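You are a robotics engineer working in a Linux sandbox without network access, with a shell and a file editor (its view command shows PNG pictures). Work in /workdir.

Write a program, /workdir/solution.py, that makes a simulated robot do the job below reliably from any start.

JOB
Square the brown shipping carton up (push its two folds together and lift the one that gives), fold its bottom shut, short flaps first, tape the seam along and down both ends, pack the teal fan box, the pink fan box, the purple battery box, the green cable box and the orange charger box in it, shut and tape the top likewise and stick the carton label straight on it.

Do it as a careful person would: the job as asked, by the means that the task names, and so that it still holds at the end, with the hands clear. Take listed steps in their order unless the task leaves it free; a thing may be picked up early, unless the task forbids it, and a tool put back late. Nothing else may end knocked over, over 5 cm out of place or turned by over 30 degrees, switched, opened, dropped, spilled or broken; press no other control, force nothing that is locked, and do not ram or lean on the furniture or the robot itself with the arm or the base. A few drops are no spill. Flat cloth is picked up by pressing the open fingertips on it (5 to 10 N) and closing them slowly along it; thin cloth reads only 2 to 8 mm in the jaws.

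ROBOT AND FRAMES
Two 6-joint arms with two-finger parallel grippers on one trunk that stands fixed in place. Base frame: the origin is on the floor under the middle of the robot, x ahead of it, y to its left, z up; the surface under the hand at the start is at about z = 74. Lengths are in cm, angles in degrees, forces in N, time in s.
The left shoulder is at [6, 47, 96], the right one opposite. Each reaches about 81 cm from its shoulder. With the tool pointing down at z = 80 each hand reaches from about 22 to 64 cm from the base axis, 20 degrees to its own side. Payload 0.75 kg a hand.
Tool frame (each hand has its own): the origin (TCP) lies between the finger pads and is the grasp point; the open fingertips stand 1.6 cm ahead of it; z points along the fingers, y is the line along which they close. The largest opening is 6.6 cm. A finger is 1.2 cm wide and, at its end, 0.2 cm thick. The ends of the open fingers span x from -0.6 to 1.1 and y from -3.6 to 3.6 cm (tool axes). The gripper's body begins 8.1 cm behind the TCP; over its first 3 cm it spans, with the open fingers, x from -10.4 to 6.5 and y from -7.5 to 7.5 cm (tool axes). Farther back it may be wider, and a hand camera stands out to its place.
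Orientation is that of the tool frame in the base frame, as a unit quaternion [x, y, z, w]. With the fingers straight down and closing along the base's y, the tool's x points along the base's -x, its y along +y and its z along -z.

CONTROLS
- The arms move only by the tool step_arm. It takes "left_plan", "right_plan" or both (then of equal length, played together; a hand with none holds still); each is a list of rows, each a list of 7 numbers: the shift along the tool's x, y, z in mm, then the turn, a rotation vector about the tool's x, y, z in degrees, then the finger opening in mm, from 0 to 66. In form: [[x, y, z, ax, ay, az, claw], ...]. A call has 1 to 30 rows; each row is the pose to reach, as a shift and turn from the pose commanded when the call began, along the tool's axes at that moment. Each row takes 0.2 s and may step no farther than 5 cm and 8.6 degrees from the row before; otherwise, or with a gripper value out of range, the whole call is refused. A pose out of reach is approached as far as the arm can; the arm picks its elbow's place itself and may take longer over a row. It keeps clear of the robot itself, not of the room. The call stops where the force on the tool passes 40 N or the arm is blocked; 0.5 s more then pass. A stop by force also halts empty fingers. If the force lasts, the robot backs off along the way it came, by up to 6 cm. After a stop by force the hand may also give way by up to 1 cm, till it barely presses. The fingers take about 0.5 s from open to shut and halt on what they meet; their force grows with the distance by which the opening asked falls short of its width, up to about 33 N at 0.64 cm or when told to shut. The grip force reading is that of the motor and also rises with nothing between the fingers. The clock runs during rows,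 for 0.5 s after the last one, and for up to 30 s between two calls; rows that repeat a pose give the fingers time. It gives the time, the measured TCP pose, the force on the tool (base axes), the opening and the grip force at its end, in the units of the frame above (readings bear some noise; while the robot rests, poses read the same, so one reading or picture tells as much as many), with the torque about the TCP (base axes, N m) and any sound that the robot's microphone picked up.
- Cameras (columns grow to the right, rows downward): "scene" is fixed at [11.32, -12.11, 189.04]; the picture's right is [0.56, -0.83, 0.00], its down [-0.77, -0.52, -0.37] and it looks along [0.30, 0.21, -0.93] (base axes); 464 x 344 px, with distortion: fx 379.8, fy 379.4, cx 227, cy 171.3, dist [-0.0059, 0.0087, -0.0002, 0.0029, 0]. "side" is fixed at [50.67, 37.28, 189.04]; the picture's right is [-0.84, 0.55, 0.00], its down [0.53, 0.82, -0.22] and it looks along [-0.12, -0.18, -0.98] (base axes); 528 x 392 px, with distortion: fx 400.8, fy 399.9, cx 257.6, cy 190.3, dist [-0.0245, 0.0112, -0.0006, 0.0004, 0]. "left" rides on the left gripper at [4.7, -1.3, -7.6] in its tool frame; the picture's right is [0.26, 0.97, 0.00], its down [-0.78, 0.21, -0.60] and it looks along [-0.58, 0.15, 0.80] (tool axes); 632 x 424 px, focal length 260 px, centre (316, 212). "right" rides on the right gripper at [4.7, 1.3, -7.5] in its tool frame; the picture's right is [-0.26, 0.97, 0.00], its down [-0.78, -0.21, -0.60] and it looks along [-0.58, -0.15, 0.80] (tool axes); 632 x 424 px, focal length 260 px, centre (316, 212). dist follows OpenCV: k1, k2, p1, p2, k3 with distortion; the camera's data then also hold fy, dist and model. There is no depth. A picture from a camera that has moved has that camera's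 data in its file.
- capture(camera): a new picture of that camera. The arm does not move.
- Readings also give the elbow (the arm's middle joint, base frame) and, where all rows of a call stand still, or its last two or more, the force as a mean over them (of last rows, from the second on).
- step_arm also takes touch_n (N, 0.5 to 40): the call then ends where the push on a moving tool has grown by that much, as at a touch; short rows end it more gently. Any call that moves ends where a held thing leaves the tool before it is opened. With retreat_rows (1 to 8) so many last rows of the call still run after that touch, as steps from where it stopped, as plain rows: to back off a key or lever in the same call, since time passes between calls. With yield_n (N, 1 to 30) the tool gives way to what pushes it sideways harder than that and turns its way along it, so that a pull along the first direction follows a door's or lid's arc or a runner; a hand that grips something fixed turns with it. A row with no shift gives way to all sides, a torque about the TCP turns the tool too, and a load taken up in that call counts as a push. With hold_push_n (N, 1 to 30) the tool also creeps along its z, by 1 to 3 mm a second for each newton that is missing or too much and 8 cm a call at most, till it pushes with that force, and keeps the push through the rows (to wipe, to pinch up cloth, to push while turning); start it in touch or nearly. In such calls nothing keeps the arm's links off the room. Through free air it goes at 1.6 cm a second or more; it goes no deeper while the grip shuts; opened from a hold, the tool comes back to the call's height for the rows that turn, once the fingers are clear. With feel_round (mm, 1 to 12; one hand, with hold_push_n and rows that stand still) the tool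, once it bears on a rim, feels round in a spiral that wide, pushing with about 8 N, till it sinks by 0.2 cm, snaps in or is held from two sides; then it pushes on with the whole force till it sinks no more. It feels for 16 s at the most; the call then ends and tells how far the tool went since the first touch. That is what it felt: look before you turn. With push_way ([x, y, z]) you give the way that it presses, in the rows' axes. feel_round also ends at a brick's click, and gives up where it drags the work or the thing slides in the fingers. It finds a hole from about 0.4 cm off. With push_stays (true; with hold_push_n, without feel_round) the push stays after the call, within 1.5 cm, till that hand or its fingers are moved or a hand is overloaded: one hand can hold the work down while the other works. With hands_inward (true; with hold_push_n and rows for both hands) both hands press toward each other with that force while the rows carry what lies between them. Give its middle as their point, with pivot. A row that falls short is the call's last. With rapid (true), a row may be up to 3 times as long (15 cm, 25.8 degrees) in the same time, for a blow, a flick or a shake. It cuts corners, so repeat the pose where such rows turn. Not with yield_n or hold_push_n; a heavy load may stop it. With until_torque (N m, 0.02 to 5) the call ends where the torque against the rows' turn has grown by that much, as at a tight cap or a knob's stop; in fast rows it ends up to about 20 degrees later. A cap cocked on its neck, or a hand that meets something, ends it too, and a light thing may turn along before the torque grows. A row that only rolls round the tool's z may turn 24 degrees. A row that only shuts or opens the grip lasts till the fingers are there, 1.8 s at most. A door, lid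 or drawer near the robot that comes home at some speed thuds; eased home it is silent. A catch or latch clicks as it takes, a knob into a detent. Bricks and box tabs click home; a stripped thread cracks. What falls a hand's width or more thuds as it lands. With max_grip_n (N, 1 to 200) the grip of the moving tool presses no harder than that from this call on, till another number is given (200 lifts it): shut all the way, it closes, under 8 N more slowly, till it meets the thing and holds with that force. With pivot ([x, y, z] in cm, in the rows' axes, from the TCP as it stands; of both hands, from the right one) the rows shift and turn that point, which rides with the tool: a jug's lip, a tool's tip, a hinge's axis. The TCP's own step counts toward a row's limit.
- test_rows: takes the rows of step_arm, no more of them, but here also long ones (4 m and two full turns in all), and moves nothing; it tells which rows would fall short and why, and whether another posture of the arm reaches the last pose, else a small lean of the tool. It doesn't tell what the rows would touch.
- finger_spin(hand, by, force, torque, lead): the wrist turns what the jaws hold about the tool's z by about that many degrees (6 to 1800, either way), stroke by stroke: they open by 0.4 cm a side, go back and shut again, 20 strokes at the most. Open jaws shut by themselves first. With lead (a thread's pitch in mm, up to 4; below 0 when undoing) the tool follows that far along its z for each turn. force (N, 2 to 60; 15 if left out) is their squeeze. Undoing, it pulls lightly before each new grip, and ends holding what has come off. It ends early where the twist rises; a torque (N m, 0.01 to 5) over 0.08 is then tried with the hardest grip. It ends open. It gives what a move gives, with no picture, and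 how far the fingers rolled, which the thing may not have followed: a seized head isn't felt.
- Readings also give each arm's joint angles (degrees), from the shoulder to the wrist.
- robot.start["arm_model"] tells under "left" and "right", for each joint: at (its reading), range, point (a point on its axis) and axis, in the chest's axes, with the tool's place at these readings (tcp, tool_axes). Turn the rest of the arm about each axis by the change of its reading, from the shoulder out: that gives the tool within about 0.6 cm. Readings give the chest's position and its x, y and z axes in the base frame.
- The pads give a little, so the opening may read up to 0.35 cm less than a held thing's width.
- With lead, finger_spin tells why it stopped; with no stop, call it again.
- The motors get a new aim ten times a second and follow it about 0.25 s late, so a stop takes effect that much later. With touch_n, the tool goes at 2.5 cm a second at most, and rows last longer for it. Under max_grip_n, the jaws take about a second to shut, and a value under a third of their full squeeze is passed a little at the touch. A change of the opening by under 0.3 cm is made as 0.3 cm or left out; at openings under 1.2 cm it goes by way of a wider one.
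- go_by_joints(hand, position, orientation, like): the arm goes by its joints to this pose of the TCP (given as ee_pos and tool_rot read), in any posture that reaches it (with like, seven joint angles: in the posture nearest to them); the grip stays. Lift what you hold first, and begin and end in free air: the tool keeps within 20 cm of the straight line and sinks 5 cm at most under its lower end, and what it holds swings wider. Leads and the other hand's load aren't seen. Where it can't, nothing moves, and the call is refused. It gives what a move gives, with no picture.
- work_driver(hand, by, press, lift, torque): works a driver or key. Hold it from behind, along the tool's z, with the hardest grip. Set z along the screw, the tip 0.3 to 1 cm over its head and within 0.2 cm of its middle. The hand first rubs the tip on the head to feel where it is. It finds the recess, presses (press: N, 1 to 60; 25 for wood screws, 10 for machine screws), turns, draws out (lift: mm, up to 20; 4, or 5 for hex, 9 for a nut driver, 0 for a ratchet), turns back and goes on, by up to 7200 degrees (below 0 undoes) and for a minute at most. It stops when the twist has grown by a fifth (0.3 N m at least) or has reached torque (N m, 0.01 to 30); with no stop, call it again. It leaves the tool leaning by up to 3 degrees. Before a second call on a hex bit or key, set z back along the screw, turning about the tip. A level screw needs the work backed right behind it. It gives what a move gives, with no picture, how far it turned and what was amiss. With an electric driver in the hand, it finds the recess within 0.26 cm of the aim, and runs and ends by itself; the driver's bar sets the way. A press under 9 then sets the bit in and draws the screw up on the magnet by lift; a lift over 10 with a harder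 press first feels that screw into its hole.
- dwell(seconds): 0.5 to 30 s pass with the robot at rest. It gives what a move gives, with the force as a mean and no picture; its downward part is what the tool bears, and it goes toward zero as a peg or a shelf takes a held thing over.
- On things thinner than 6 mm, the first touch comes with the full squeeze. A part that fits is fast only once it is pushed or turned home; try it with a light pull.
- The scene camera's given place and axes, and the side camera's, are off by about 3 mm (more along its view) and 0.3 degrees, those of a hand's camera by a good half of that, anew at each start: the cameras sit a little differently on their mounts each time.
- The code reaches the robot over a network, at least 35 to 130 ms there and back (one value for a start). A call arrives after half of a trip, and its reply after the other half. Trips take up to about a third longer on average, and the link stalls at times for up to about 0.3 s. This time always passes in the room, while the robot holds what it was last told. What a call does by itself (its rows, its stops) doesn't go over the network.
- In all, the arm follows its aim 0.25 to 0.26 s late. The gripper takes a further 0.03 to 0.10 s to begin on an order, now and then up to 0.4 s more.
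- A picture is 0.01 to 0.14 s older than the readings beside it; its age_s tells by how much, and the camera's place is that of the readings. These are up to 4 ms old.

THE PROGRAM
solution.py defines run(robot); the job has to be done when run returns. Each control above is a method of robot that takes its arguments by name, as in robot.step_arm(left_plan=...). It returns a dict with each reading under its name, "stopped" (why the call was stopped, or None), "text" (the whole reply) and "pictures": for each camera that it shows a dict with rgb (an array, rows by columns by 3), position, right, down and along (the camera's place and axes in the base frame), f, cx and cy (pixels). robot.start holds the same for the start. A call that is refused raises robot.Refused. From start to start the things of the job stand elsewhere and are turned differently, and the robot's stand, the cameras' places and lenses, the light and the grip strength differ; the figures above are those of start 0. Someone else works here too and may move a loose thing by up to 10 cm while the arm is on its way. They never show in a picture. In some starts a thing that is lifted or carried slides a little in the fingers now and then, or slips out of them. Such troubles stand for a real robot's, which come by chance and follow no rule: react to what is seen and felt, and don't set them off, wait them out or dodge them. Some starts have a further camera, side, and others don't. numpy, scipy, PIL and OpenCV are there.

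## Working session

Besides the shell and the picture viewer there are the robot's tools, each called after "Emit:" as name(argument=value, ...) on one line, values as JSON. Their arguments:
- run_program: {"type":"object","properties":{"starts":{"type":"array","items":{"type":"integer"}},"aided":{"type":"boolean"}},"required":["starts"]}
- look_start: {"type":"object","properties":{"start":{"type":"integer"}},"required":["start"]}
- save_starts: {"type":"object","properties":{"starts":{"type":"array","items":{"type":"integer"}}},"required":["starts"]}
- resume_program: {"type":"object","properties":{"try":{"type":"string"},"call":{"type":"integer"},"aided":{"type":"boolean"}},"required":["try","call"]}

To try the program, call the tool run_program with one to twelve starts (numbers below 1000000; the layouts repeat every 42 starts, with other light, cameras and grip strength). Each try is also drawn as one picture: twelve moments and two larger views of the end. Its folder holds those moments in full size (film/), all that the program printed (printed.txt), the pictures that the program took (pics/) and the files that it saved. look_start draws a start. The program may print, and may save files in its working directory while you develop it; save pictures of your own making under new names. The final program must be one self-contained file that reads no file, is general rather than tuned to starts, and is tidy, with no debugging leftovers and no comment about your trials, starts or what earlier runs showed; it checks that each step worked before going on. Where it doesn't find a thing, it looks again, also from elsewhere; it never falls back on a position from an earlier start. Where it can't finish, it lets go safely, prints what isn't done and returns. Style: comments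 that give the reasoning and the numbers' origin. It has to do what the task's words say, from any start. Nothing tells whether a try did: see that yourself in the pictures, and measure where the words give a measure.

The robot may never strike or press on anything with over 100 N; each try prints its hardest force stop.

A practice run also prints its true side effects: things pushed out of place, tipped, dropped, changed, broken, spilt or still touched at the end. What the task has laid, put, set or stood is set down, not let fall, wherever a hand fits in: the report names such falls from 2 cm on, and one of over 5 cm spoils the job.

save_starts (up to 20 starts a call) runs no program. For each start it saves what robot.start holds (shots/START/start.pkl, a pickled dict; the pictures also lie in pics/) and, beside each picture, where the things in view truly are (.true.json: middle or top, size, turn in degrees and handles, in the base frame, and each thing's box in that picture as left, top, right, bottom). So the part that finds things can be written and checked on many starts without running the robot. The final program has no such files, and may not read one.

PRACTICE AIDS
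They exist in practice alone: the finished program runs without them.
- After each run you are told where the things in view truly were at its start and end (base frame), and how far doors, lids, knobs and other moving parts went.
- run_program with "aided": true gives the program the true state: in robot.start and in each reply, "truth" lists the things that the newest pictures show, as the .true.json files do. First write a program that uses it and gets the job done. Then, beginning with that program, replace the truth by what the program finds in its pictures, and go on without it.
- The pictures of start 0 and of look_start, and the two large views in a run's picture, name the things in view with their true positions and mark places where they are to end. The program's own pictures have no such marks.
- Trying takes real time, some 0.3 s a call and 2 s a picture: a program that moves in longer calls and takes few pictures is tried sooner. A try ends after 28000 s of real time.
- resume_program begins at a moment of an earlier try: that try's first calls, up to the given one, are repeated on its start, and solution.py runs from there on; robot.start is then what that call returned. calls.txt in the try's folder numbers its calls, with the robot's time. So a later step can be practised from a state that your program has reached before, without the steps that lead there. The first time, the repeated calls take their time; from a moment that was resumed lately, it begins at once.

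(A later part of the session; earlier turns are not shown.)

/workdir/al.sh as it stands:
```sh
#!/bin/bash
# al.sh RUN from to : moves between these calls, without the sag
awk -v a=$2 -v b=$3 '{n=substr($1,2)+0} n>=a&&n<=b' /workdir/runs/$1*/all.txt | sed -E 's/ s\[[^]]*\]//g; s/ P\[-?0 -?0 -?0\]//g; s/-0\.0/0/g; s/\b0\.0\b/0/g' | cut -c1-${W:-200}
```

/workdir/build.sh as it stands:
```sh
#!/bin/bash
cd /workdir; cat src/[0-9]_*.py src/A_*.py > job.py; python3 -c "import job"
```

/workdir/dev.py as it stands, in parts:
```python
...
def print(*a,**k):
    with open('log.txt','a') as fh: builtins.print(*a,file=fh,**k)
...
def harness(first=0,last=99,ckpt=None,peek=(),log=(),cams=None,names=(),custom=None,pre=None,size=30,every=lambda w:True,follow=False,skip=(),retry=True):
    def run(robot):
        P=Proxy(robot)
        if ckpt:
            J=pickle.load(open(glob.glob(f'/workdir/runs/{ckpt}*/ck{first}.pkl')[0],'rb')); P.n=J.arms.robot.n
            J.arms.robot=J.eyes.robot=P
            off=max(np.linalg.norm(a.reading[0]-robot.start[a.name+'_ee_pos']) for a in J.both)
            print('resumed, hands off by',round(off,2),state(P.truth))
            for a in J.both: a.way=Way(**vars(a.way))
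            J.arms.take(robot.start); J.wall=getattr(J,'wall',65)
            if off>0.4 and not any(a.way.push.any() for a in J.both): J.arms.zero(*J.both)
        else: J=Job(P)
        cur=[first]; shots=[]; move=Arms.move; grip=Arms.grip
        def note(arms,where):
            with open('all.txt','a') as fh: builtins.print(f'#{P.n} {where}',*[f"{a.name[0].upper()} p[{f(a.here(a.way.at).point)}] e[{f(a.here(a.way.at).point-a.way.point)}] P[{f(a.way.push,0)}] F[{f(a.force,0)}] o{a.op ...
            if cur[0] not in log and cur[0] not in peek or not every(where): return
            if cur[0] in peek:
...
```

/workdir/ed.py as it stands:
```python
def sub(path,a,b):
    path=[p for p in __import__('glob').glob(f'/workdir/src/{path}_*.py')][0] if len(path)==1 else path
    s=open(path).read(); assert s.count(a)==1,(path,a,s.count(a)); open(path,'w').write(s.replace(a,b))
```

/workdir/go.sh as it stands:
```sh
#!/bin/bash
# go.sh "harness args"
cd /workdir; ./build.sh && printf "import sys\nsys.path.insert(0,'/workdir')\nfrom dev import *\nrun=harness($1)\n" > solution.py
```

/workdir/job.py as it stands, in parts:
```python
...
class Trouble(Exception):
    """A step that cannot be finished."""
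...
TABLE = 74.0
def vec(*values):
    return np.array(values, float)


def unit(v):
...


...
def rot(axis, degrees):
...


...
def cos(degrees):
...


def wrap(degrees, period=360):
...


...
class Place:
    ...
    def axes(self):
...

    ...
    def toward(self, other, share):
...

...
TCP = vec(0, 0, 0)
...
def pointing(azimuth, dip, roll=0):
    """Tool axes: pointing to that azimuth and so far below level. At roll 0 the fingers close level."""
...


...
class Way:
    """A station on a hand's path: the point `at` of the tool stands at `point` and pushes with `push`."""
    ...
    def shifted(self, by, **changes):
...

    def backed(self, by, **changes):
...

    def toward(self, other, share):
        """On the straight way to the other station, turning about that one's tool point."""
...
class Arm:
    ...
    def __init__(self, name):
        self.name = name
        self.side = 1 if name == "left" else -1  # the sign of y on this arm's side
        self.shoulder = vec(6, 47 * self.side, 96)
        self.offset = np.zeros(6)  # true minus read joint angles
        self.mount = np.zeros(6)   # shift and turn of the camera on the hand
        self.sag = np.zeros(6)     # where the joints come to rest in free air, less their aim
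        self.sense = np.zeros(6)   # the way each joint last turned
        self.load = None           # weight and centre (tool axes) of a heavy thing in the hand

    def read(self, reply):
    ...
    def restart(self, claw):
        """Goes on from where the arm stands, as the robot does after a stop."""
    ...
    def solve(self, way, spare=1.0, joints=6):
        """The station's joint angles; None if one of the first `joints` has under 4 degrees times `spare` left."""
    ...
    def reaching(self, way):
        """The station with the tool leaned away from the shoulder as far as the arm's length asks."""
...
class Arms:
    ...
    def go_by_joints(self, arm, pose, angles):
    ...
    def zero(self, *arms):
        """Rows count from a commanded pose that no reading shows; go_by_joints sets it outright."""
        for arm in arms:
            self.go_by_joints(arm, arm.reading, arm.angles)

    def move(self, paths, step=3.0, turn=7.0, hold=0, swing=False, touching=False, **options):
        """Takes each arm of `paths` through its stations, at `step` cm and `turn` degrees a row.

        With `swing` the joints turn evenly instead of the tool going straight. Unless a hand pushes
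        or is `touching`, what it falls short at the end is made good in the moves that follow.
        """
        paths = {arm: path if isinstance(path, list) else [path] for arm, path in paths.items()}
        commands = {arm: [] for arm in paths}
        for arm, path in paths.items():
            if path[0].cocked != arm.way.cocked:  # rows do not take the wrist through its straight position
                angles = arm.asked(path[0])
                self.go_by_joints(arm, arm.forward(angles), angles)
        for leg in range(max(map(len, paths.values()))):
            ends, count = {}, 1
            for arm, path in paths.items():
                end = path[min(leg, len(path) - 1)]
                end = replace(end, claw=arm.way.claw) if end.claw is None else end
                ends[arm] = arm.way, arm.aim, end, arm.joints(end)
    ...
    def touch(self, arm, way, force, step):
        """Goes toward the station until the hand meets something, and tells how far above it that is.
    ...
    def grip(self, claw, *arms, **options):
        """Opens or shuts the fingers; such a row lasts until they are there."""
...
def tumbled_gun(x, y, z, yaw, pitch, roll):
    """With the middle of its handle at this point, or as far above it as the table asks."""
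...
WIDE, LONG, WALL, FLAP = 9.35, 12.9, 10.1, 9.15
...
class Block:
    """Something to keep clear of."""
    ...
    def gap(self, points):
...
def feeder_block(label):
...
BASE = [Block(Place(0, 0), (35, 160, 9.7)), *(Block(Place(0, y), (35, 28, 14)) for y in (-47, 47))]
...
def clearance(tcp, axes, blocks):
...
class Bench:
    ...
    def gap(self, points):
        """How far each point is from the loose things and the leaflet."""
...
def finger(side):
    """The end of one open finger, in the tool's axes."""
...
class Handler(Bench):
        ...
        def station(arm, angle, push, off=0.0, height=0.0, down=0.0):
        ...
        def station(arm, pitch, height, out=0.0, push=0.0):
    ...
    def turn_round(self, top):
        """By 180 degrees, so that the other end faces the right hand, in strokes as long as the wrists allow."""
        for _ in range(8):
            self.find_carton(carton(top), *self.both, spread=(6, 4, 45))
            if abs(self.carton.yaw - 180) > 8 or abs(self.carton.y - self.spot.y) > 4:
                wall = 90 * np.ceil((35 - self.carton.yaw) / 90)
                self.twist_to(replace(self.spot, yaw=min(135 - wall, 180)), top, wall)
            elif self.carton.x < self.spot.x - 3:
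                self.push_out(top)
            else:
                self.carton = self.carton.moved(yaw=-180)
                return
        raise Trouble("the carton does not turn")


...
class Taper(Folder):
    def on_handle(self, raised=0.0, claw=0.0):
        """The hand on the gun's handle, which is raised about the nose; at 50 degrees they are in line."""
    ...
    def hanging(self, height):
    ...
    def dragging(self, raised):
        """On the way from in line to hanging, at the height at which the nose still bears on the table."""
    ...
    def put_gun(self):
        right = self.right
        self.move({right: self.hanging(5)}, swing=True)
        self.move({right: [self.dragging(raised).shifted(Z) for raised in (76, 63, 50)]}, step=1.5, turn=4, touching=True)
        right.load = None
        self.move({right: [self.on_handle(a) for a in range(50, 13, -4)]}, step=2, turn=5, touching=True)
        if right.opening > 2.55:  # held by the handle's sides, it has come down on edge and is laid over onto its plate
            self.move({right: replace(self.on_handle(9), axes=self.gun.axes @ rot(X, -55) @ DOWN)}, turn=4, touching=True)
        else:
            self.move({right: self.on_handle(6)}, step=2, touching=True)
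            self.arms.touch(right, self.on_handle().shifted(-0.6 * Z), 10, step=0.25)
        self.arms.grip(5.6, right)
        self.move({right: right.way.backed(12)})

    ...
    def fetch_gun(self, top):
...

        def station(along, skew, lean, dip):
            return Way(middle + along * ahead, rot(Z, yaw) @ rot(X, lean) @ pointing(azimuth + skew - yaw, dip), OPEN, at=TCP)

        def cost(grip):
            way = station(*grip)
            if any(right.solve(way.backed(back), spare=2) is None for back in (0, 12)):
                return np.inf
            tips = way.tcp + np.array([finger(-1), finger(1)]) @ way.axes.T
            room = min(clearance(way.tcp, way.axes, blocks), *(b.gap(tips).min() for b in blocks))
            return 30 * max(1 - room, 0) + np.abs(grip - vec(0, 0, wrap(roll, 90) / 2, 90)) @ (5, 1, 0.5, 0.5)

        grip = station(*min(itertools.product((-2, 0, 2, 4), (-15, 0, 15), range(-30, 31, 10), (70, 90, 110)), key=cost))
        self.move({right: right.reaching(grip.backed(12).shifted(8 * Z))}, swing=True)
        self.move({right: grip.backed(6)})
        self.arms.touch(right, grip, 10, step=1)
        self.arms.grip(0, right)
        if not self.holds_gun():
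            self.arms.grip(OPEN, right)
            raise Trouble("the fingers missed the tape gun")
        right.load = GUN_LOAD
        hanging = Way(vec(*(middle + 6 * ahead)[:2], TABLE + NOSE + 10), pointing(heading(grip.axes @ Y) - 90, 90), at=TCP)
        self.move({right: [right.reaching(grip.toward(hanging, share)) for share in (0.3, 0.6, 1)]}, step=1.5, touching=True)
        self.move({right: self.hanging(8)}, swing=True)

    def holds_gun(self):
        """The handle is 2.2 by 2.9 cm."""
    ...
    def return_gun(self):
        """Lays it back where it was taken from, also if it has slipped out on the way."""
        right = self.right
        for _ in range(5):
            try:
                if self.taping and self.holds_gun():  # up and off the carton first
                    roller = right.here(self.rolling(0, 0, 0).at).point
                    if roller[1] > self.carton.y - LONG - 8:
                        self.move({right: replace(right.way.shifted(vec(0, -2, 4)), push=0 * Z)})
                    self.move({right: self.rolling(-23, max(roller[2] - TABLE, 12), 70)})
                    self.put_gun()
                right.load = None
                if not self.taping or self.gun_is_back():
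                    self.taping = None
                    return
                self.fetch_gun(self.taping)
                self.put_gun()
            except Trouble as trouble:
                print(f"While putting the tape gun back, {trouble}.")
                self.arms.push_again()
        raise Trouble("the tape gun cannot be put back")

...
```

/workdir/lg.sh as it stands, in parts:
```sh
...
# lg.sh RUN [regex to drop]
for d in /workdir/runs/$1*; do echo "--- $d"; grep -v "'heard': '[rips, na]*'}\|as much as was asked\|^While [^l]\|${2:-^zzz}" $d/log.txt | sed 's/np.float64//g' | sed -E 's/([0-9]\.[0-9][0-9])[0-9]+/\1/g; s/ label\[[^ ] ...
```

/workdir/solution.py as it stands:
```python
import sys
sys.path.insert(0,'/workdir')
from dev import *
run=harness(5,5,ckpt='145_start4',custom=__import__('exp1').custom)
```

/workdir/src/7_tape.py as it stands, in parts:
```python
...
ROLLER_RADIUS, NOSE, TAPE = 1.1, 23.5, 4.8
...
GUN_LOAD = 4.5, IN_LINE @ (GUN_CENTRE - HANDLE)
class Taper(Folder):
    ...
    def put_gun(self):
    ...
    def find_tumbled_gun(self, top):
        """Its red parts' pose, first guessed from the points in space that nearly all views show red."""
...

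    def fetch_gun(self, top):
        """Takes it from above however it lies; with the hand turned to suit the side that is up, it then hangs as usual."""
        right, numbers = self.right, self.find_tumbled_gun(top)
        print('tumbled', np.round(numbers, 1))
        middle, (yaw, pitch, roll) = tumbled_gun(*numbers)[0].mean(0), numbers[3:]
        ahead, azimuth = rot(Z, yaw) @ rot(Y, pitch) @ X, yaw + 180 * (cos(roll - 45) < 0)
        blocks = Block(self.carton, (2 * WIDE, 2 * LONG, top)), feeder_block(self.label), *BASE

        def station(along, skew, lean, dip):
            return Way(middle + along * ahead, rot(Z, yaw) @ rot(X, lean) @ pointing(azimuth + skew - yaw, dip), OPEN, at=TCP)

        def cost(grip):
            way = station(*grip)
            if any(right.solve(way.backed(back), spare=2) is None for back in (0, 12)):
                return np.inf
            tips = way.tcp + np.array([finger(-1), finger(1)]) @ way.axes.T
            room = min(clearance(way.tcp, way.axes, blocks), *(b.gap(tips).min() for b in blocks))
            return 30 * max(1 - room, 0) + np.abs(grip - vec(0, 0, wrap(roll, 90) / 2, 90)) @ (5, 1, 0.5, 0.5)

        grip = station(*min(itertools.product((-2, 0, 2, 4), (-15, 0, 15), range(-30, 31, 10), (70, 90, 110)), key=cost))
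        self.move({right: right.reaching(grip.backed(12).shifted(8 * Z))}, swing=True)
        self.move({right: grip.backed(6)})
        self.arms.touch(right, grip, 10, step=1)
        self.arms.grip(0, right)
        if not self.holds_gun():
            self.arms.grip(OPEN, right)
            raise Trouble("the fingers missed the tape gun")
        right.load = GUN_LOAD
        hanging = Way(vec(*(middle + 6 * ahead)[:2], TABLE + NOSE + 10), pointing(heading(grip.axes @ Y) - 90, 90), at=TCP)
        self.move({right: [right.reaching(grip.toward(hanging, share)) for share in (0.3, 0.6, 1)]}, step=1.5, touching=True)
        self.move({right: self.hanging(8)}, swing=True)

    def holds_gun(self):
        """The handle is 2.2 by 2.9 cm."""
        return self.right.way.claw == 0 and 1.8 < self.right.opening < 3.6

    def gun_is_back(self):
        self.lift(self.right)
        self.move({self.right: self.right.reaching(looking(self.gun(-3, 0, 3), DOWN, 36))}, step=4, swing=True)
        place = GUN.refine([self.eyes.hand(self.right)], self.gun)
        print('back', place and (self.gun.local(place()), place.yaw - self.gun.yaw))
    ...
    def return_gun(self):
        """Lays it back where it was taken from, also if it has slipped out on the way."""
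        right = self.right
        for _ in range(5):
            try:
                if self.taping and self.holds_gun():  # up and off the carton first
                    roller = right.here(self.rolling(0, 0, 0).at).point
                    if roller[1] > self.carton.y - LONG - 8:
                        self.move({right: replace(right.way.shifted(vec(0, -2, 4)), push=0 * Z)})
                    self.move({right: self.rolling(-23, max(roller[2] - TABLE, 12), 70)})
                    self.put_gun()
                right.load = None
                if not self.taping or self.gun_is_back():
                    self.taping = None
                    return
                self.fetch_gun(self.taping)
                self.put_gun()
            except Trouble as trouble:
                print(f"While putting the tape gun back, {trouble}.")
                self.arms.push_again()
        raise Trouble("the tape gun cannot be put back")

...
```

Emit:
resume_program(try="145_start4", call=140, aided=true)

```text
start 4: the program ran to its end; ended at 348 s after 51 calls; force stops 5, the hardest at 56 N; side effects: set gun is still touched; picture: runs/149_start4/film.png
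truly, at the start (base frame, cm): brown shipping carton middle [34.0, 14.0, 74.2], turned -90.0 degrees; teal fan box middle [43.0, 33.5, 77.3], turned 0.0 degrees; brown shipping carton inside top [29.5, 14.0, 83.3], turned -90.0 degrees; pink fan box middle [48.8, 48.7, 77.3], turned 158.0 degrees; purple battery box middle [31.7, 55.0, 75.2], turned -158.0 degrees; green cable box middle [22.7, 35.8, 75.2], turned 164.0 degrees; orange charger box middle [22.9, 45.2, 75.7], turned -108.0 degrees; carton label middle [44.5, -39.0, 81.5], turned -90.0 degrees; brown shipping carton back wall middle [34.0, -4.0, 75.2], turned to 178.0 degrees (shut 90.0, open 0.0); brown shipping carton back top flap middle [43.6, -4.0, 75.2], turned to 0.0 degrees (shut 90.0, open 0.0); brown shipping carton right wall middle [34.0, -7.5, 74.5], turned to 2.0 degrees (shut 90.0, open 0.0); brown shipping carton back bottom flap middle [24.4, -4.0, 75.2], turned to 0.0 degrees (shut 90.0, open 0.0); brown shipping carton front top flap middle [43.6, 14.0, 74.2], turned to 0.0 degrees (shut 90.0, open 0.0); brown shipping carton left wall middle [34.0, 17.5, 74.9], turned to 2.0 degrees (shut 90.0, open 0.0); brown shipping carton front bottom flap middle [24.4, 14.0, 74.2], turned to 0.0 degrees (shut 90.0, open 0.0); brown shipping carton left top flap middle [43.2, 17.5, 74.9], turned to 0.0 degrees (shut 90.0, open 0.0)
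truly, at the end (base frame, cm): brown shipping carton middle [26.0, 7.1, 88.1], turned -89.0 degrees; teal fan box middle [43.0, 33.5, 77.3], turned 0.0 degrees; brown shipping carton inside top [35.2, 7.2, 92.6], turned -89.0 degrees; pink fan box middle [48.8, 48.7, 77.3], turned 158.0 degrees; purple battery box middle [31.7, 55.0, 75.2], turned -158.0 degrees; green cable box middle [22.7, 35.8, 75.2], turned 164.0 degrees; orange charger box middle [22.9, 45.2, 75.7], turned -108.0 degrees; carton label middle [44.5, -39.0, 81.5], turned -90.0 degrees; red tape gun middle [29.6, -26.9, 84.3], turned -164.0 degrees; brown shipping carton left bottom flap middle [35.2, 15.6, 92.8], turned to 90.0 degrees (shut 90.0, open 0.0); brown shipping carton front bottom flap middle [30.6, 7.2, 93.2], turned to 90.2 degrees (shut 90.0, open 0.0); brown shipping carton back bottom flap middle [39.8, 7.7, 93.2], turned to 90.2 degrees (shut 90.0, open 0.0); brown shipping carton left wall middle [35.0, 20.1, 88.1], turned to 91.3 degrees (shut 90.0, open 0.0); brown shipping carton back wall middle [44.4, 7.8, 88.1], turned to 88.7 degrees (shut 90.0, open 0.0); brown shipping carton right bottom flap middle [35.2, -0.7, 92.8], turned to 90.0 degrees (shut 90.0, open 0.0); label feeder middle [47.1, -39.0, 77.7], turned -90.0 degrees
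truly, parts that move: brown shipping carton back wall turns from 90 (shut) to 0 (open) degrees: 178 at the start, 88.7 to 178 on the way, 88.7 at the end; brown shipping carton back top flap turns from 90 (shut) to 0 (open) degrees: 0 at the start, -0.4 to 0 on the way, -0.4 at the end; brown shipping carton right wall turns from 90 (shut) to 0 (open) degrees: 2 at the start, 2 to 91.3 on the way, 91.3 at the end; brown shipping carton back bottom flap turns from 90 (shut) to 0 (open) degrees: 0 at the start, 0 to 90.3 on the way, 90.2 at the end; brown shipping carton front top flap turns from 90 (shut) to 0 (open) degrees: 0 at the start, 0 to 0.2 on the way, 0.2 at the end; brown shipping carton left wall turns from 90 (shut) to 0 (open) degrees: 2 at the start, 2 to 91.3 on the way, 91.3 at the end; brown shipping carton front bottom flap turns from 90 (shut) to 0 (open) degrees: 0 at the start, 0 to 90.3 on the way, 90.2 at the end; brown shipping carton left top flap turns from 90 (shut) to 0 (open) degrees: 0 at the start, 0 to 0 on the way, 0 at the end
```

```bash
cd /workdir; grep -v "as much\|^approach" runs/149*/log.txt | sed 's/np.float64//g' | cut -c1-200
```

```text
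resumed, hands off by 0.02 C[25.8 4.1 88.1]-86/90
home 35.8 -26.2 11.7
--- drop 0 150 [44.3 -15.2 76.7]-14/176 roller[57.3 -18.4 70.0]7
back None
tumbled [ 36.4 -11.3  76.1 -14.   -3.8 175.8]
   ! 175 {'stopped in row 10 (right hand)': 'the force on the tool passed its limit at 56 N (the readings'} [('34.6 17.1 102.1', '-0 0 -0'), ('33.3 -28.1 87.8', '7 2 -2')]
While putting the tape gun back, the arm was stopped: stopped in row 10 (right hand): the force on the tool passed its limit at 56 N (the readings are from after the stop); the commanded pose is now t
   ! 179 {'stopped in row 10 (right hand)': 'the force on the tool passed its limit at 49 N (the readings'} [('34.6 17.1 102.1', '0 0 -0'), ('33.4 -27.4 87.8', '7 4 -2')]
While putting the tape gun back, the arm was stopped: stopped in row 10 (right hand): the force on the tool passed its limit at 49 N (the readings are from after the stop); the commanded pose is now t
   ! 183 {'stopped in row 10 (right hand)': 'the force on the tool passed its limit at 52 N (the readings'} [('34.6 17.1 102.1', '-0 -1 -1'), ('33.5 -27.4 87.9', '7 5 -4')]
While putting the tape gun back, the arm was stopped: stopped in row 10 (right hand): the force on the tool passed its limit at 52 N (the readings are from after the stop); the commanded pose is now t
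   ! 187 {'stopped in row 10 (right hand)': 'the force on the tool passed its limit at 51 N (the readings'} [('34.6 17.1 102.1', '0 -0 0'), ('33.2 -27.6 88.2', '6 3 -2')]
While putting the tape gun back, the arm was stopped: stopped in row 10 (right hand): the force on the tool passed its limit at 51 N (the readings are from after the stop); the commanded pose is now t
   ! 191 {'stopped in row 10 (right hand)': 'the force on the tool passed its limit at 56 N (the readings'} [('34.6 17.1 102.1', '-0 0 -0'), ('33.2 -27.8 88.2', '7 3 -5')]
While putting the tape gun back, the arm was stopped: stopped in row 10 (right hand): the force on the tool passed its limit at 56 N (the readings are from after the stop); the commanded pose is now t
FAILED in 5 call 191 Trouble('the tape gun cannot be put back') C[26.0 7.1 88.1]-89/90 ['custom:15', 'return_gun:1645']
```

```bash
cd /workdir && ./al.sh 149 160 179; python3 - <<'E'
from PIL import Image
import glob
F=sorted(glob.glob('/workdir/runs/149_start4/film/*.png')); print(F)
E
```

```text
#160 sweep:886 R p[43.9 -15.9 73.9] e[-0.1 0.1 -0.1] F[-4 -4 -3] o6.59
#162 sweep:886 R p[27.5 -19.7 74.2] e[0.5 0.3 0.2] F[1 3 2] o6.59
#166 fetch_gun:1602 R p[37.0 -18.0 94.5] e[0.1 -0.4 -0.1] F[0 -1 2] o6.59
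#167 fetch_gun:1603 R p[37.8 -14.7 81.5] e[0.2 0 0.1] F[-2 -2 2] o6.59
#168 touch:332 R p[38.3 -11.7 75.7] e[0 0 0] F[-1 -1 6] o6.56
#169 touch:332 R p[38.6 -11.5 75.8] e[0 0 0] F[-0 -2 6] o6.59
#170 fetch_gun:1605 R p[38.9 -11.3 76.3] e[0.3 0.2 0.5] F[1 1 6] o3.10
#171 fetch_gun:1611 R p[41.5 -12.4 107.6] e[-0.8 0.3 0.1] F[-6 -6 -9] o2.16
#172 fetch_gun:1612 R p[47.4 -25.1 108.3] e[-0.1 0.5 -0.1] F[9 5 -1] o2.16
#173 put_gun:1554 R p[47.5 -25.7 105.2] e[0 -0.1 -0.2] F[9 4 -2] o2.19
#174 put_gun:1555 R p[36.2 -27.8 95.6] e[0.1 0.2 0.5] F[2 4 -5] o2.16
#175 put_gun:1557 R p[33.9 -27.6 86.4] e[0 0 0] F[7 2 -2] o2.19
#176 return_gun:1634 R p[36.1 -18.2 85.6] e[-0.4 -0.5 -0.4] F[-5 -2 -6] o2.16
#177 put_gun:1554 R p[47.1 -25.6 104.9] e[-0.4 0 -0.5] F[-6 -3 -7] o2.16
#178 put_gun:1555 R p[36.4 -27.2 95.9] e[0.3 0.7 0.8] F[4 2 -4] o2.16
#179 put_gun:1557 R p[34.0 -26.9 86.3] e[0 0 0] F[7 4 -2] o2.16
['/workdir/runs/149_start4/film/00_241s.png', '/workdir/runs/149_start4/film/01_257s.png', '/workdir/runs/149_start4/film/02_257s.png', '/workdir/runs/149_start4/film/03_263s.png', '/workdir/runs/149_start4/film/04_273s.png', '/workdir/runs/149_start4/film/05_290s.png', '/workdir/runs/149_start4/film/06_290s.png', '/workdir/runs/149_start4/film/07_307s.png', '/workdir/runs/149_start4/film/08_326s.png', '/workdir/runs/149_start4/film/09_346s.png', '/workdir/runs/149_start4/film/10_346s.png', '/workdir/runs/149_start4/film/11_348s.png']
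```

View /workdir/runs/149_start4/film.png

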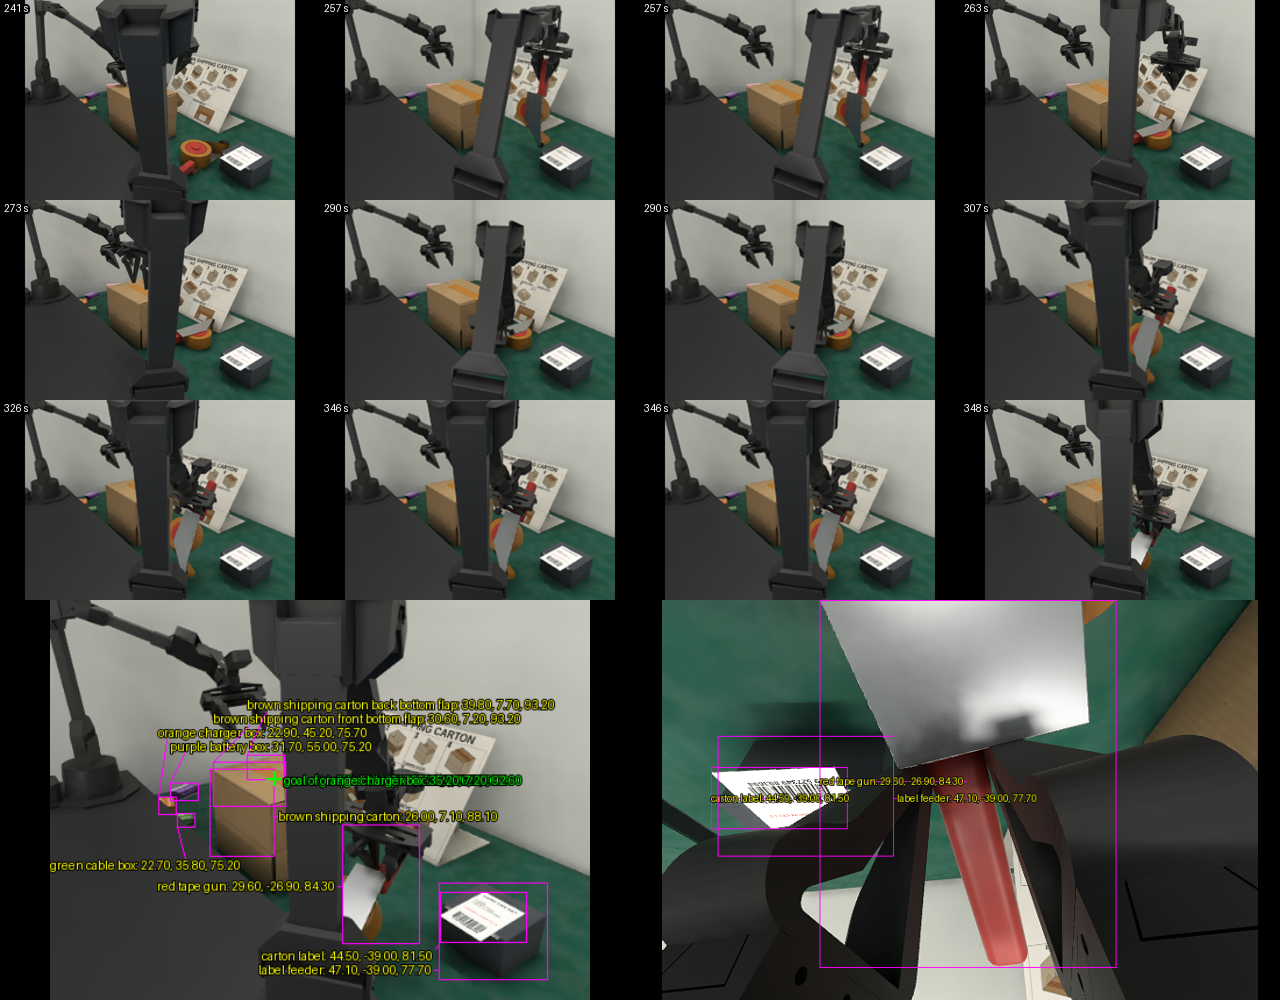

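```bash
cd /workdir && python3 - <<'E'
from ed import sub
sub('7','''        self.move({right: [self.dragging(raised).shifted(Z) for raised in (76, 63, 50)]}, step=1.5, turn=4, touching=True)
''','''        self.move({right: [self.dragging(60).shifted(6 * Z), self.on_handle(50).shifted(Z)]}, step=1.5, turn=4, touching=True)
''')
sub('7','''        def station(along, skew, lean, dip):
            return Way(middle + along * ahead,''','''        def station(skew, lean, dip):  # gripped nearer the roll, the handle's end could not swing in under the palm
            return Way(middle - ahead,''')
sub('7','''np.abs(grip - vec(0, 0, wrap(roll, 90) / 2, 90)) @ (5, 1, 0.5, 0.5)''','''np.abs(grip - vec(0, wrap(roll, 90) / 2, 90)) @ (1, 0.5, 0.5)''')
sub('7','''itertools.product((-2, 0, 2, 4), (-15, 0, 15), range(-30, 31, 10), (70, 90, 110))''','''itertools.product((-15, 0, 15), range(-30, 31, 10), range(60, 121, 15))''')
sub('7','''                if self.taping and self.holds_gun():  # up and off the carton first''','''                if right.load and self.holds_gun():  # up and off the carton first''')
sub('7','''                right.load = None
                if not self.taping or''','''                elif self.taping:
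                    self.arms.grip(5.6, right)
                right.load = None
                if not self.taping or''')
sub('7','''        self.move({right: self.hanging(8)}, swing=True)
''','''        self.move({right: self.hanging(8)}, swing=True, hold=3)
''')
E
./go.sh "5,5,ckpt='145_start4',custom=__import__('exp1').custom"
```

```text
(no output)
```

Emit:
resume_program(try="145_start4", call=140, aided=true)

```text
start 4: the program ran to its end; ended at 376 s after 73 calls; force stops 0; side effects: set gun is still touched; picture: runs/150_start4/film.png
truly, at the start (base frame, cm): brown shipping carton middle [34.0, 14.0, 74.2], turned -90.0 degrees; teal fan box middle [43.0, 33.5, 77.3], turned 0.0 degrees; brown shipping carton inside top [29.5, 14.0, 83.3], turned -90.0 degrees; pink fan box middle [48.8, 48.7, 77.3], turned 158.0 degrees; purple battery box middle [31.7, 55.0, 75.2], turned -158.0 degrees; green cable box middle [22.7, 35.8, 75.2], turned 164.0 degrees; orange charger box middle [22.9, 45.2, 75.7], turned -108.0 degrees; carton label middle [44.5, -39.0, 81.5], turned -90.0 degrees; brown shipping carton back wall middle [34.0, -4.0, 75.2], turned to 178.0 degrees (shut 90.0, open 0.0); brown shipping carton back top flap middle [43.6, -4.0, 75.2], turned to 0.0 degrees (shut 90.0, open 0.0); brown shipping carton right wall middle [34.0, -7.5, 74.5], turned to 2.0 degrees (shut 90.0, open 0.0); brown shipping carton back bottom flap middle [24.4, -4.0, 75.2], turned to 0.0 degrees (shut 90.0, open 0.0); brown shipping carton front top flap middle [43.6, 14.0, 74.2], turned to 0.0 degrees (shut 90.0, open 0.0); brown shipping carton left wall middle [34.0, 17.5, 74.9], turned to 2.0 degrees (shut 90.0, open 0.0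); brown shipping carton front bottom flap middle [24.4, 14.0, 74.2], turned to 0.0 degrees (shut 90.0, open 0.0); brown shipping carton left top flap middle [43.2, 17.5, 74.9], turned to 0.0 degrees (shut 90.0, open 0.0)
truly, at the end (base frame, cm): brown shipping carton middle [25.5, 7.6, 88.1], turned -75.0 degrees; teal fan box middle [43.0, 33.5, 77.3], turned 0.0 degrees; brown shipping carton inside top [34.3, 10.0, 92.6], turned -75.0 degrees; pink fan box middle [48.8, 48.7, 77.3], turned 158.0 degrees; purple battery box middle [31.7, 55.0, 75.2], turned -158.0 degrees; green cable box middle [22.7, 35.8, 75.2], turned 164.0 degrees; orange charger box middle [22.9, 45.2, 75.7], turned -108.0 degrees; carton label middle [44.6, -39.0, 81.5], turned -90.0 degrees; brown shipping carton left bottom flap middle [32.3, 18.1, 92.8], turned to 90.0 degrees (shut 90.0, open 0.0); brown shipping carton back bottom flap middle [38.7, 11.6, 93.2], turned to 90.2 degrees (shut 90.0, open 0.0); red tape gun middle [27.4, -16.9, 80.8], turned -51.0 degrees; brown shipping carton front bottom flap middle [29.9, 8.8, 93.2], turned to 90.2 degrees (shut 90.0, open 0.0); brown shipping carton left wall middle [31.0, 22.5, 88.1], turned to 91.3 degrees (shut 90.0, open 0.0); brown shipping carton back wall middle [43.1, 12.8, 88.1], turned to 88.7 degrees (shut 90.0, open 0.0); brown shipping carton right bottom flap middle [36.3, 2.4, 92.8], turned to 90.0 degrees (shut 90.0, open 0.0); brown shipping carton right wall middle [37.6, -2.0, 88.1], turned to 91.3 degrees (shut 90.0, open 0.0)
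truly, parts that move: brown shipping carton back wall turns from 90 (shut) to 0 (open) degrees: 178 at the start, 88.7 to 178 on the way, 88.7 at the end; brown shipping carton back top flap turns from 90 (shut) to 0 (open) degrees: 0 at the start, -0.4 to 0 on the way, -0.3 at the end; brown shipping carton right wall turns from 90 (shut) to 0 (open) degrees: 2 at the start, 2 to 91.3 on the way, 91.3 at the end; brown shipping carton back bottom flap turns from 90 (shut) to 0 (open) degrees: 0 at the start, 0 to 90.3 on the way, 90.2 at the end; brown shipping carton front top flap turns from 90 (shut) to 0 (open) degrees: 0 at the start, 0 to 0.2 on the way, 0.2 at the end; brown shipping carton left wall turns from 90 (shut) to 0 (open) degrees: 2 at the start, 2 to 91.3 on the way, 91.3 at the end; brown shipping carton front bottom flap turns from 90 (shut) to 0 (open) degrees: 0 at the start, 0 to 90.3 on the way, 90.2 at the end; brown shipping carton left top flap turns from 90 (shut) to 0 (open) degrees: 0 at the start, 0 to 0 on the way, 0 at the end
```

```bash
cd /workdir; grep -v "as much\|^approach" runs/150*/log.txt | sed 's/np.float64//g' | cut -c1-200
```

```text
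resumed, hands off by 0.02 C[25.8 4.1 88.1]-86/90
home 35.8 -26.1 11.8
--- drop 0 150 C[25.5 7.4 88.1]-76/90
back None
tumbled [ 46.2  -6.6  27.2 -40.1   0.3 177.7]
   ! 176 {'stopped in row 6 (right hand)': 'the held thing left the tool; the commanded pose is now the '} [('34.6 17.1 102.1', '0 0 -0'), ('32.9 -27.3 92.5', '1 1 -1')]
While putting the tape gun back, the arm was stopped: stopped in row 6 (right hand): the held thing left the tool; the commanded pose is now the measured one.
back None
tumbled [ 21.9 -10.6  83.8 -49.    7.9 270.9]
While putting the tape gun back, the fingers missed the tape gun.
back None
tumbled [ 21.9 -10.5  82.8 -49.4   7.8 -89.7]
   ! 212 {'right hand out of reach, approached as f': "row 6 (row 6: the arm would meet the robot's body; short by "} [('34.6 17.1 102.1', '0 0 -0'), ('21.1 -10.4 84.6', '-1 -3 1')]
FAILED in 5 call 212 Refused('it found no way there; nothing moved') C[25.5 7.6 88.1]-75/90 ['custom:15', 'return_gun:1642', 'fetch_gun:1604', 'touch:332', 'move:322', 'zero:285', 'go_by_joints:275', 
```

```bash
cd /workdir && ./al.sh 150 164 177; python3 - <<'E'
from PIL import Image
im=Image.open('/workdir/runs/150_start4/film.png'); im.crop((0,0,1280,600)).save('/workdir/tmp/a.png')
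E
```

```text
#167 fetch_gun:1602 R p[47.0 -14.2 93.6] e[0.4 -0.4 -0.1] F[-4 -2 1] o6.59
#168 fetch_gun:1603 R p[45.8 -9.9 81.2] e[-0.2 0 0] F[-4 -3 3] o6.59
#169 touch:332 R p[46.1 -5.2 76.2] e[0 0 0] F[1 1 0] o6.59
#170 touch:332 R p[45.8 -4.7 76.2] e[0 0 0] F[-2 -1 2] o6.59
#171 fetch_gun:1605 R p[45.9 -4.5 76.5] e[0.2 0.2 0.3] F[-1 -1 4] o3.00
#172 fetch_gun:1611 R p[50.8 -10.3 107.0] e[0 0.2 -0.5] F[-3 -3 -8] o2.16
#173 fetch_gun:1612 R p[47.3 -25.3 108.3] e[-0.1 0.2 -0.1] F[9 5 -1] o2.16
#174 put_gun:1554 R p[47.6 -25.3 105.3] e[0.2 0.2 -0.1] F[10 5 -2] o2.16
#175 put_gun:1555 R p[36.8 -26.4 99.8] e[0.8 1.5 3.9] F[-0 3 19] o2.35
#176 put_gun:1557 R p[33.9 -26.9 91.2] e[0 0 0] F[1 1 -1] o0.00
#177 return_gun:1637 R p[34.0 -27.0 91.3] e[0.1 -0.1 0.1] F[0 -0 -2] o5.59
```

View /workdir/tmp/a.png

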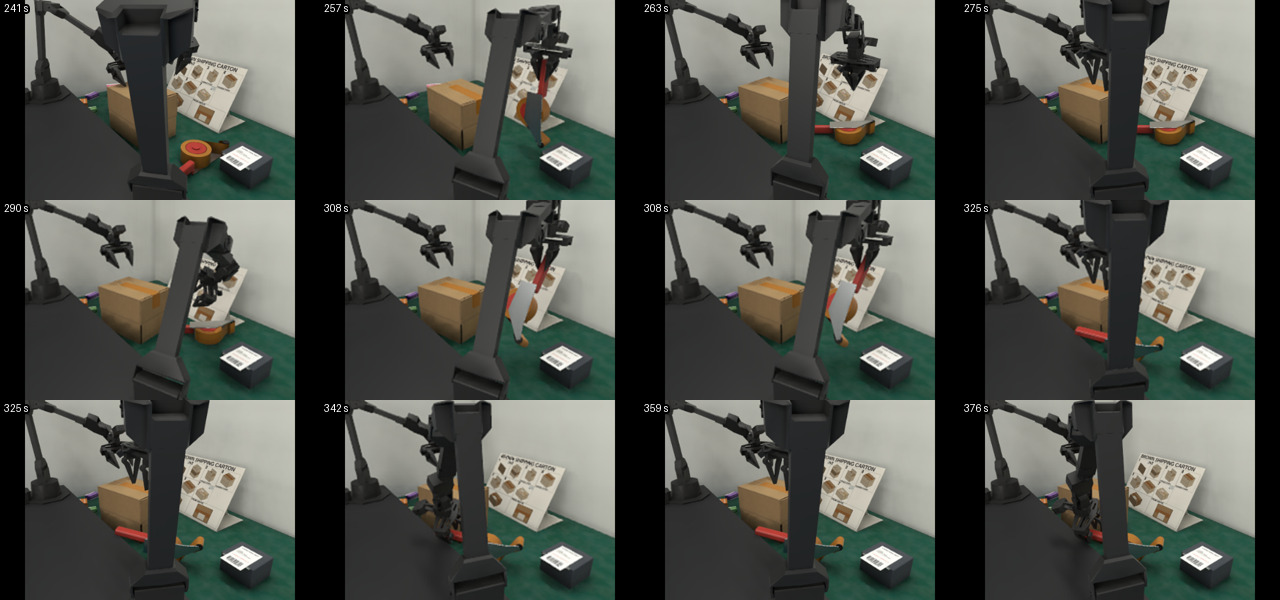

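```bash
cd /workdir && python3 - <<'E'
from ed import sub
s=open('src/7_tape.py').read()
a=s.index('    def fetch_gun(self, top):'); b=s.index('    def holds_gun(self')
s=s[:a]+'''    def fetch_gun(self, top):
        """Takes it from above however it lies; with the hand turned to suit the side that is up, it then hangs as usual."""
        right, numbers = self.right, self.find_tumbled_gun(top)
        middle, (yaw, pitch, roll) = tumbled_gun(*numbers)[0].mean(0), numbers[3:]
        level, flip = rot(Z, yaw), 180 * (cos(roll - 45) < 0)
        blocks = Block(self.carton, (2 * WIDE, 2 * LONG, top)), feeder_block(self.label)

        def station(along, skew, lean, dip):
            return Way(middle + level @ rot(Y, pitch) @ X * along, level @ rot(X, lean) @ pointing(flip + skew, dip), 5.6, at=TCP)

        def cost(grip):
            way = station(*grip)
            if any(right.solve(way.backed(back), spare=2) is None for back in (0, 12)):
                return np.inf
            tips = way.tcp + np.array([finger(-1), finger(1)]) @ way.axes.T
            room = min(clearance(way.tcp, way.axes, blocks), *(b.gap(tips).min() for b in blocks))
            own = min(clearance(way.tcp, way.axes, BASE), *(b.gap(tips).min() - 1.5 for b in BASE))
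            return (20 * max(1 - room, 0) + 200 * max(1 - own, 0) + 100 * (grip[0] > 0)
                    + np.abs(grip - vec(0, 0, wrap(roll, 90) / 2, 90)) @ (2, 1, 0.5, 0.5))

        choice = min(itertools.product((-0.5, 3, 5), (-15, 0, 15), range(-30, 31, 10), range(60, 121, 15)), key=cost)
        print('tumbled', np.round([*middle, yaw, pitch, roll], 1), choice)
        grip = station(*choice)
        self.move({right: right.reaching(grip.backed(12).shifted(8 * Z))}, swing=True)
        self.move({right: grip.backed(6)})
        self.arms.touch(right, grip, 10, step=1)
        self.arms.grip(0, right)
        if not self.holds_gun():
            raise Trouble("the fingers missed the tape gun")
        if choice[0] > 0:  # held so near the roll, the handle cannot swing in under the palm; it is only dragged clear
            clear = right.reaching(grip.shifted(unit(self.gun(8, 0, grip.point[2] - TABLE) - grip.point) * 10))
            self.move({right: clear}, step=1.5, touching=True)
            self.arms.touch(right, clear.shifted(Z * (TABLE + 2.5 - clear.point[2])), 8, step=0.5)
            return
        # The pads hold the gun up to 22 degrees off plumb, so the hand leans as much while the nose lifts off.
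        right.load = GUN_LOAD
        hanging = Way(vec(*(middle + level @ X * 3)[:2], TABLE + NOSE + 10),
                      level @ rot(Y, -22) @ pointing(flip + choice[1], 90), at=TCP)
        self.move({right: [right.reaching(grip.toward(hanging, share)) for share in (0.3, 0.6, 1)]}, step=1.5, touching=True)
        self.move({right: self.hanging(8)}, swing=True)
        self.put_gun()

'''+s[b:]
open('src/7_tape.py','w').write(s)
sub('7','''                self.fetch_gun(self.taping)
                self.put_gun()
''','''                self.fetch_gun(self.taping)
''')
sub('7','for _ in range(5):\n            try:\n                if right.load','for _ in range(8):\n            try:\n                if right.load')
sub('1','''        for arm in arms:
            self.go_by_joints(arm, arm.reading, arm.angles)
''','''        for arm in arms:
            try:
                self.go_by_joints(arm, arm.reading, arm.angles)
                arm.adrift = False
            except self.robot.Refused:  # too near the robot itself; it is done before a later move
                arm.restart(arm.way.claw)
                arm.adrift = True
''')
sub('1','''        commands = {arm: [] for arm in paths}
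''','''        commands = {arm: [] for arm in paths}
        self.zero(*(arm for arm in paths if arm.adrift and swing))
''')
sub('1','''        self.load = None           #''','''        self.adrift = False        # whether its commanded pose is only roughly known
        self.load = None           #''')
s=open('dev.py').read()
s=s.replace("for a in J.both: a.way=Way(**vars(a.way))","for a in J.both: a.way=Way(**vars(a.way)); a.adrift=False\n            J.taping=None")
open('dev.py','w').write(s)
E
./go.sh "5,5,ckpt='145_start4',custom=__import__('exp1').custom"
```

```text
(no output)
```

Emit:
resume_program(try="145_start4", call=140, aided=true)

```text
start 4: the program ran to its end; ended at 514 s after 140 calls; force stops 0; side effects: none; picture: runs/151_start4/film.png
truly, at the start (base frame, cm): brown shipping carton middle [34.0, 14.0, 74.2], turned -90.0 degrees; teal fan box middle [43.0, 33.5, 77.3], turned 0.0 degrees; brown shipping carton inside top [29.5, 14.0, 83.3], turned -90.0 degrees; pink fan box middle [48.8, 48.7, 77.3], turned 158.0 degrees; purple battery box middle [31.7, 55.0, 75.2], turned -158.0 degrees; green cable box middle [22.7, 35.8, 75.2], turned 164.0 degrees; orange charger box middle [22.9, 45.2, 75.7], turned -108.0 degrees; carton label middle [44.5, -39.0, 81.5], turned -90.0 degrees; brown shipping carton back wall middle [34.0, -4.0, 75.2], turned to 178.0 degrees (shut 90.0, open 0.0); brown shipping carton back top flap middle [43.6, -4.0, 75.2], turned to 0.0 degrees (shut 90.0, open 0.0); brown shipping carton right wall middle [34.0, -7.5, 74.5], turned to 2.0 degrees (shut 90.0, open 0.0); brown shipping carton back bottom flap middle [24.4, -4.0, 75.2], turned to 0.0 degrees (shut 90.0, open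 0.0); brown shipping carton front top flap middle [43.6, 14.0, 74.2], turned to 0.0 degrees (shut 90.0, open 0.0); brown shipping carton left wall middle [34.0, 17.5, 74.9], turned to 2.0 degrees (shut 90.0, open 0.0); brown shipping carton front bottom flap middle [24.4, 14.0, 74.2], turned to 0.0 degrees (shut 90.0, open 0.0); brown shipping carton left top flap middle [43.2, 17.5, 74.9], turned to 0.0 degrees (shut 90.0, open 0.0)
truly, at the end (base frame, cm): brown shipping carton middle [25.7, 4.7, 88.1], turned -87.0 degrees; teal fan box middle [43.0, 33.5, 77.3], turned 0.0 degrees; brown shipping carton inside top [34.8, 5.1, 92.6], turned -87.0 degrees; pink fan box middle [48.8, 48.7, 77.3], turned 158.0 degrees; purple battery box middle [31.7, 55.0, 75.2], turned -158.0 degrees; green cable box middle [22.7, 35.8, 75.2], turned 164.0 degrees; orange charger box middle [22.9, 45.2, 75.7], turned -108.0 degrees; carton label middle [44.5, -39.0, 81.5], turned -90.0 degrees; brown shipping carton left bottom flap middle [34.6, 13.5, 92.8], turned to 90.0 degrees (shut 90.0, open 0.0); brown shipping carton right top flap middle [35.4, -7.3, 78.9], turned to 0.3 degrees (shut 90.0, open 0.0); brown shipping carton right wall middle [35.4, -7.3, 88.1], turned to 91.3 degrees (shut 90.0, open 0.0); red tape gun middle [38.9, -17.9, 78.9], turned -31.0 degrees; brown shipping carton left wall middle [34.3, 18.0, 88.1], turned to 91.3 degrees (shut 90.0, open 0.0); brown shipping carton back bottom flap middle [39.4, 5.8, 93.2], turned to 90.3 degrees (shut 90.0, open 0.0); brown shipping carton front bottom flap middle [30.2, 4.9, 93.2], turned to 90.3 degrees (shut 90.0, open 0.0); brown shipping carton right bottom flap middle [35.1, -2.8, 92.8], turned to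 90.0 degrees (shut 90.0, open 0.0)
truly, parts that move: brown shipping carton back wall turns from 90 (shut) to 0 (open) degrees: 178 at the start, 88.7 to 178 on the way, 88.7 at the end; brown shipping carton back top flap turns from 90 (shut) to 0 (open) degrees: 0 at the start, -0.4 to 0 on the way, -0.4 at the end; brown shipping carton right wall turns from 90 (shut) to 0 (open) degrees: 2 at the start, 2 to 91.3 on the way, 91.3 at the end; brown shipping carton back bottom flap turns from 90 (shut) to 0 (open) degrees: 0 at the start, 0 to 90.3 on the way, 90.3 at the end; brown shipping carton front top flap turns from 90 (shut) to 0 (open) degrees: 0 at the start, 0 to 0.2 on the way, 0.2 at the end; brown shipping carton left wall turns from 90 (shut) to 0 (open) degrees: 2 at the start, 2 to 91.3 on the way, 91.3 at the end; brown shipping carton front bottom flap turns from 90 (shut) to 0 (open) degrees: 0 at the start, 0 to 90.3 on the way, 90.3 at the end; brown shipping carton left top flap turns from 90 (shut) to 0 (open) degrees: 0 at the start, 0 to 0 on the way, 0 at the end
```

```bash
cd /workdir; grep -v "as much\|^approach" runs/151*/log.txt | sed 's/np.float64//g' | cut -c1-200
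```

```text
resumed, hands off by 0.02 C[25.8 4.1 88.1]-86/90
home 35.8 -26.2 11.7
--- drop 0 150 [38.9 -17.9 78.9]-31/90 roller[50.9 -25.1 73.7]1
back None
tumbled [ 31.2 -13.4  77.6 -29.1 -22.  280.2] (-0.5, 0, 30, 90)
While putting the tape gun back, the right hand does not reach [ 30. -14.  79.].
back None
tumbled [ 31.3 -13.4  77.6 -29.8 -21.3 270.1] (-0.5, 0, 30, 90)
While putting the tape gun back, the right hand does not reach [ 30. -14.  79.].
back None
tumbled [ 31.2 -13.4  77.6 -28.9 -21.9 280.6] (-0.5, 0, 30, 90)
While putting the tape gun back, the right hand does not reach [ 30. -14.  79.].
back None
tumbled [ 31.3 -13.4  77.6 -29.  -21.9 -79.3] (-0.5, 0, 30, 90)
While putting the tape gun back, the right hand does not reach [ 30. -14.  79.].
back None
tumbled [ 31.4 -13.4  77.5 -30.2 -22.2 270.4] (-0.5, 0, 30, 90)
While putting the tape gun back, the right hand does not reach [ 30. -14.  79.].
back None
tumbled [ 31.4 -13.4  77.5 -30.3 -22.3 270.3] (-0.5, 0, 30, 90)
While putting the tape gun back, the right hand does not reach [ 30. -14.  79.].
back None
tumbled [ 31.3 -13.4  77.6 -29.8 -21.8 270.1] (-0.5, 0, 30, 90)
While putting the tape gun back, the right hand does not reach [ 30. -14.  79.].
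back None
tumbled [ 31.3 -13.4  77.6 -29.2 -21.9 280.4] (-0.5, 0, 30, 90)
While putting the tape gun back, the right hand does not reach [ 30. -14.  79.].
FAILED in 5 call 280 Trouble('the tape gun cannot be put back') C[25.7 4.7 88.1]-87/90 ['custom:15', 'return_gun:1663']
```

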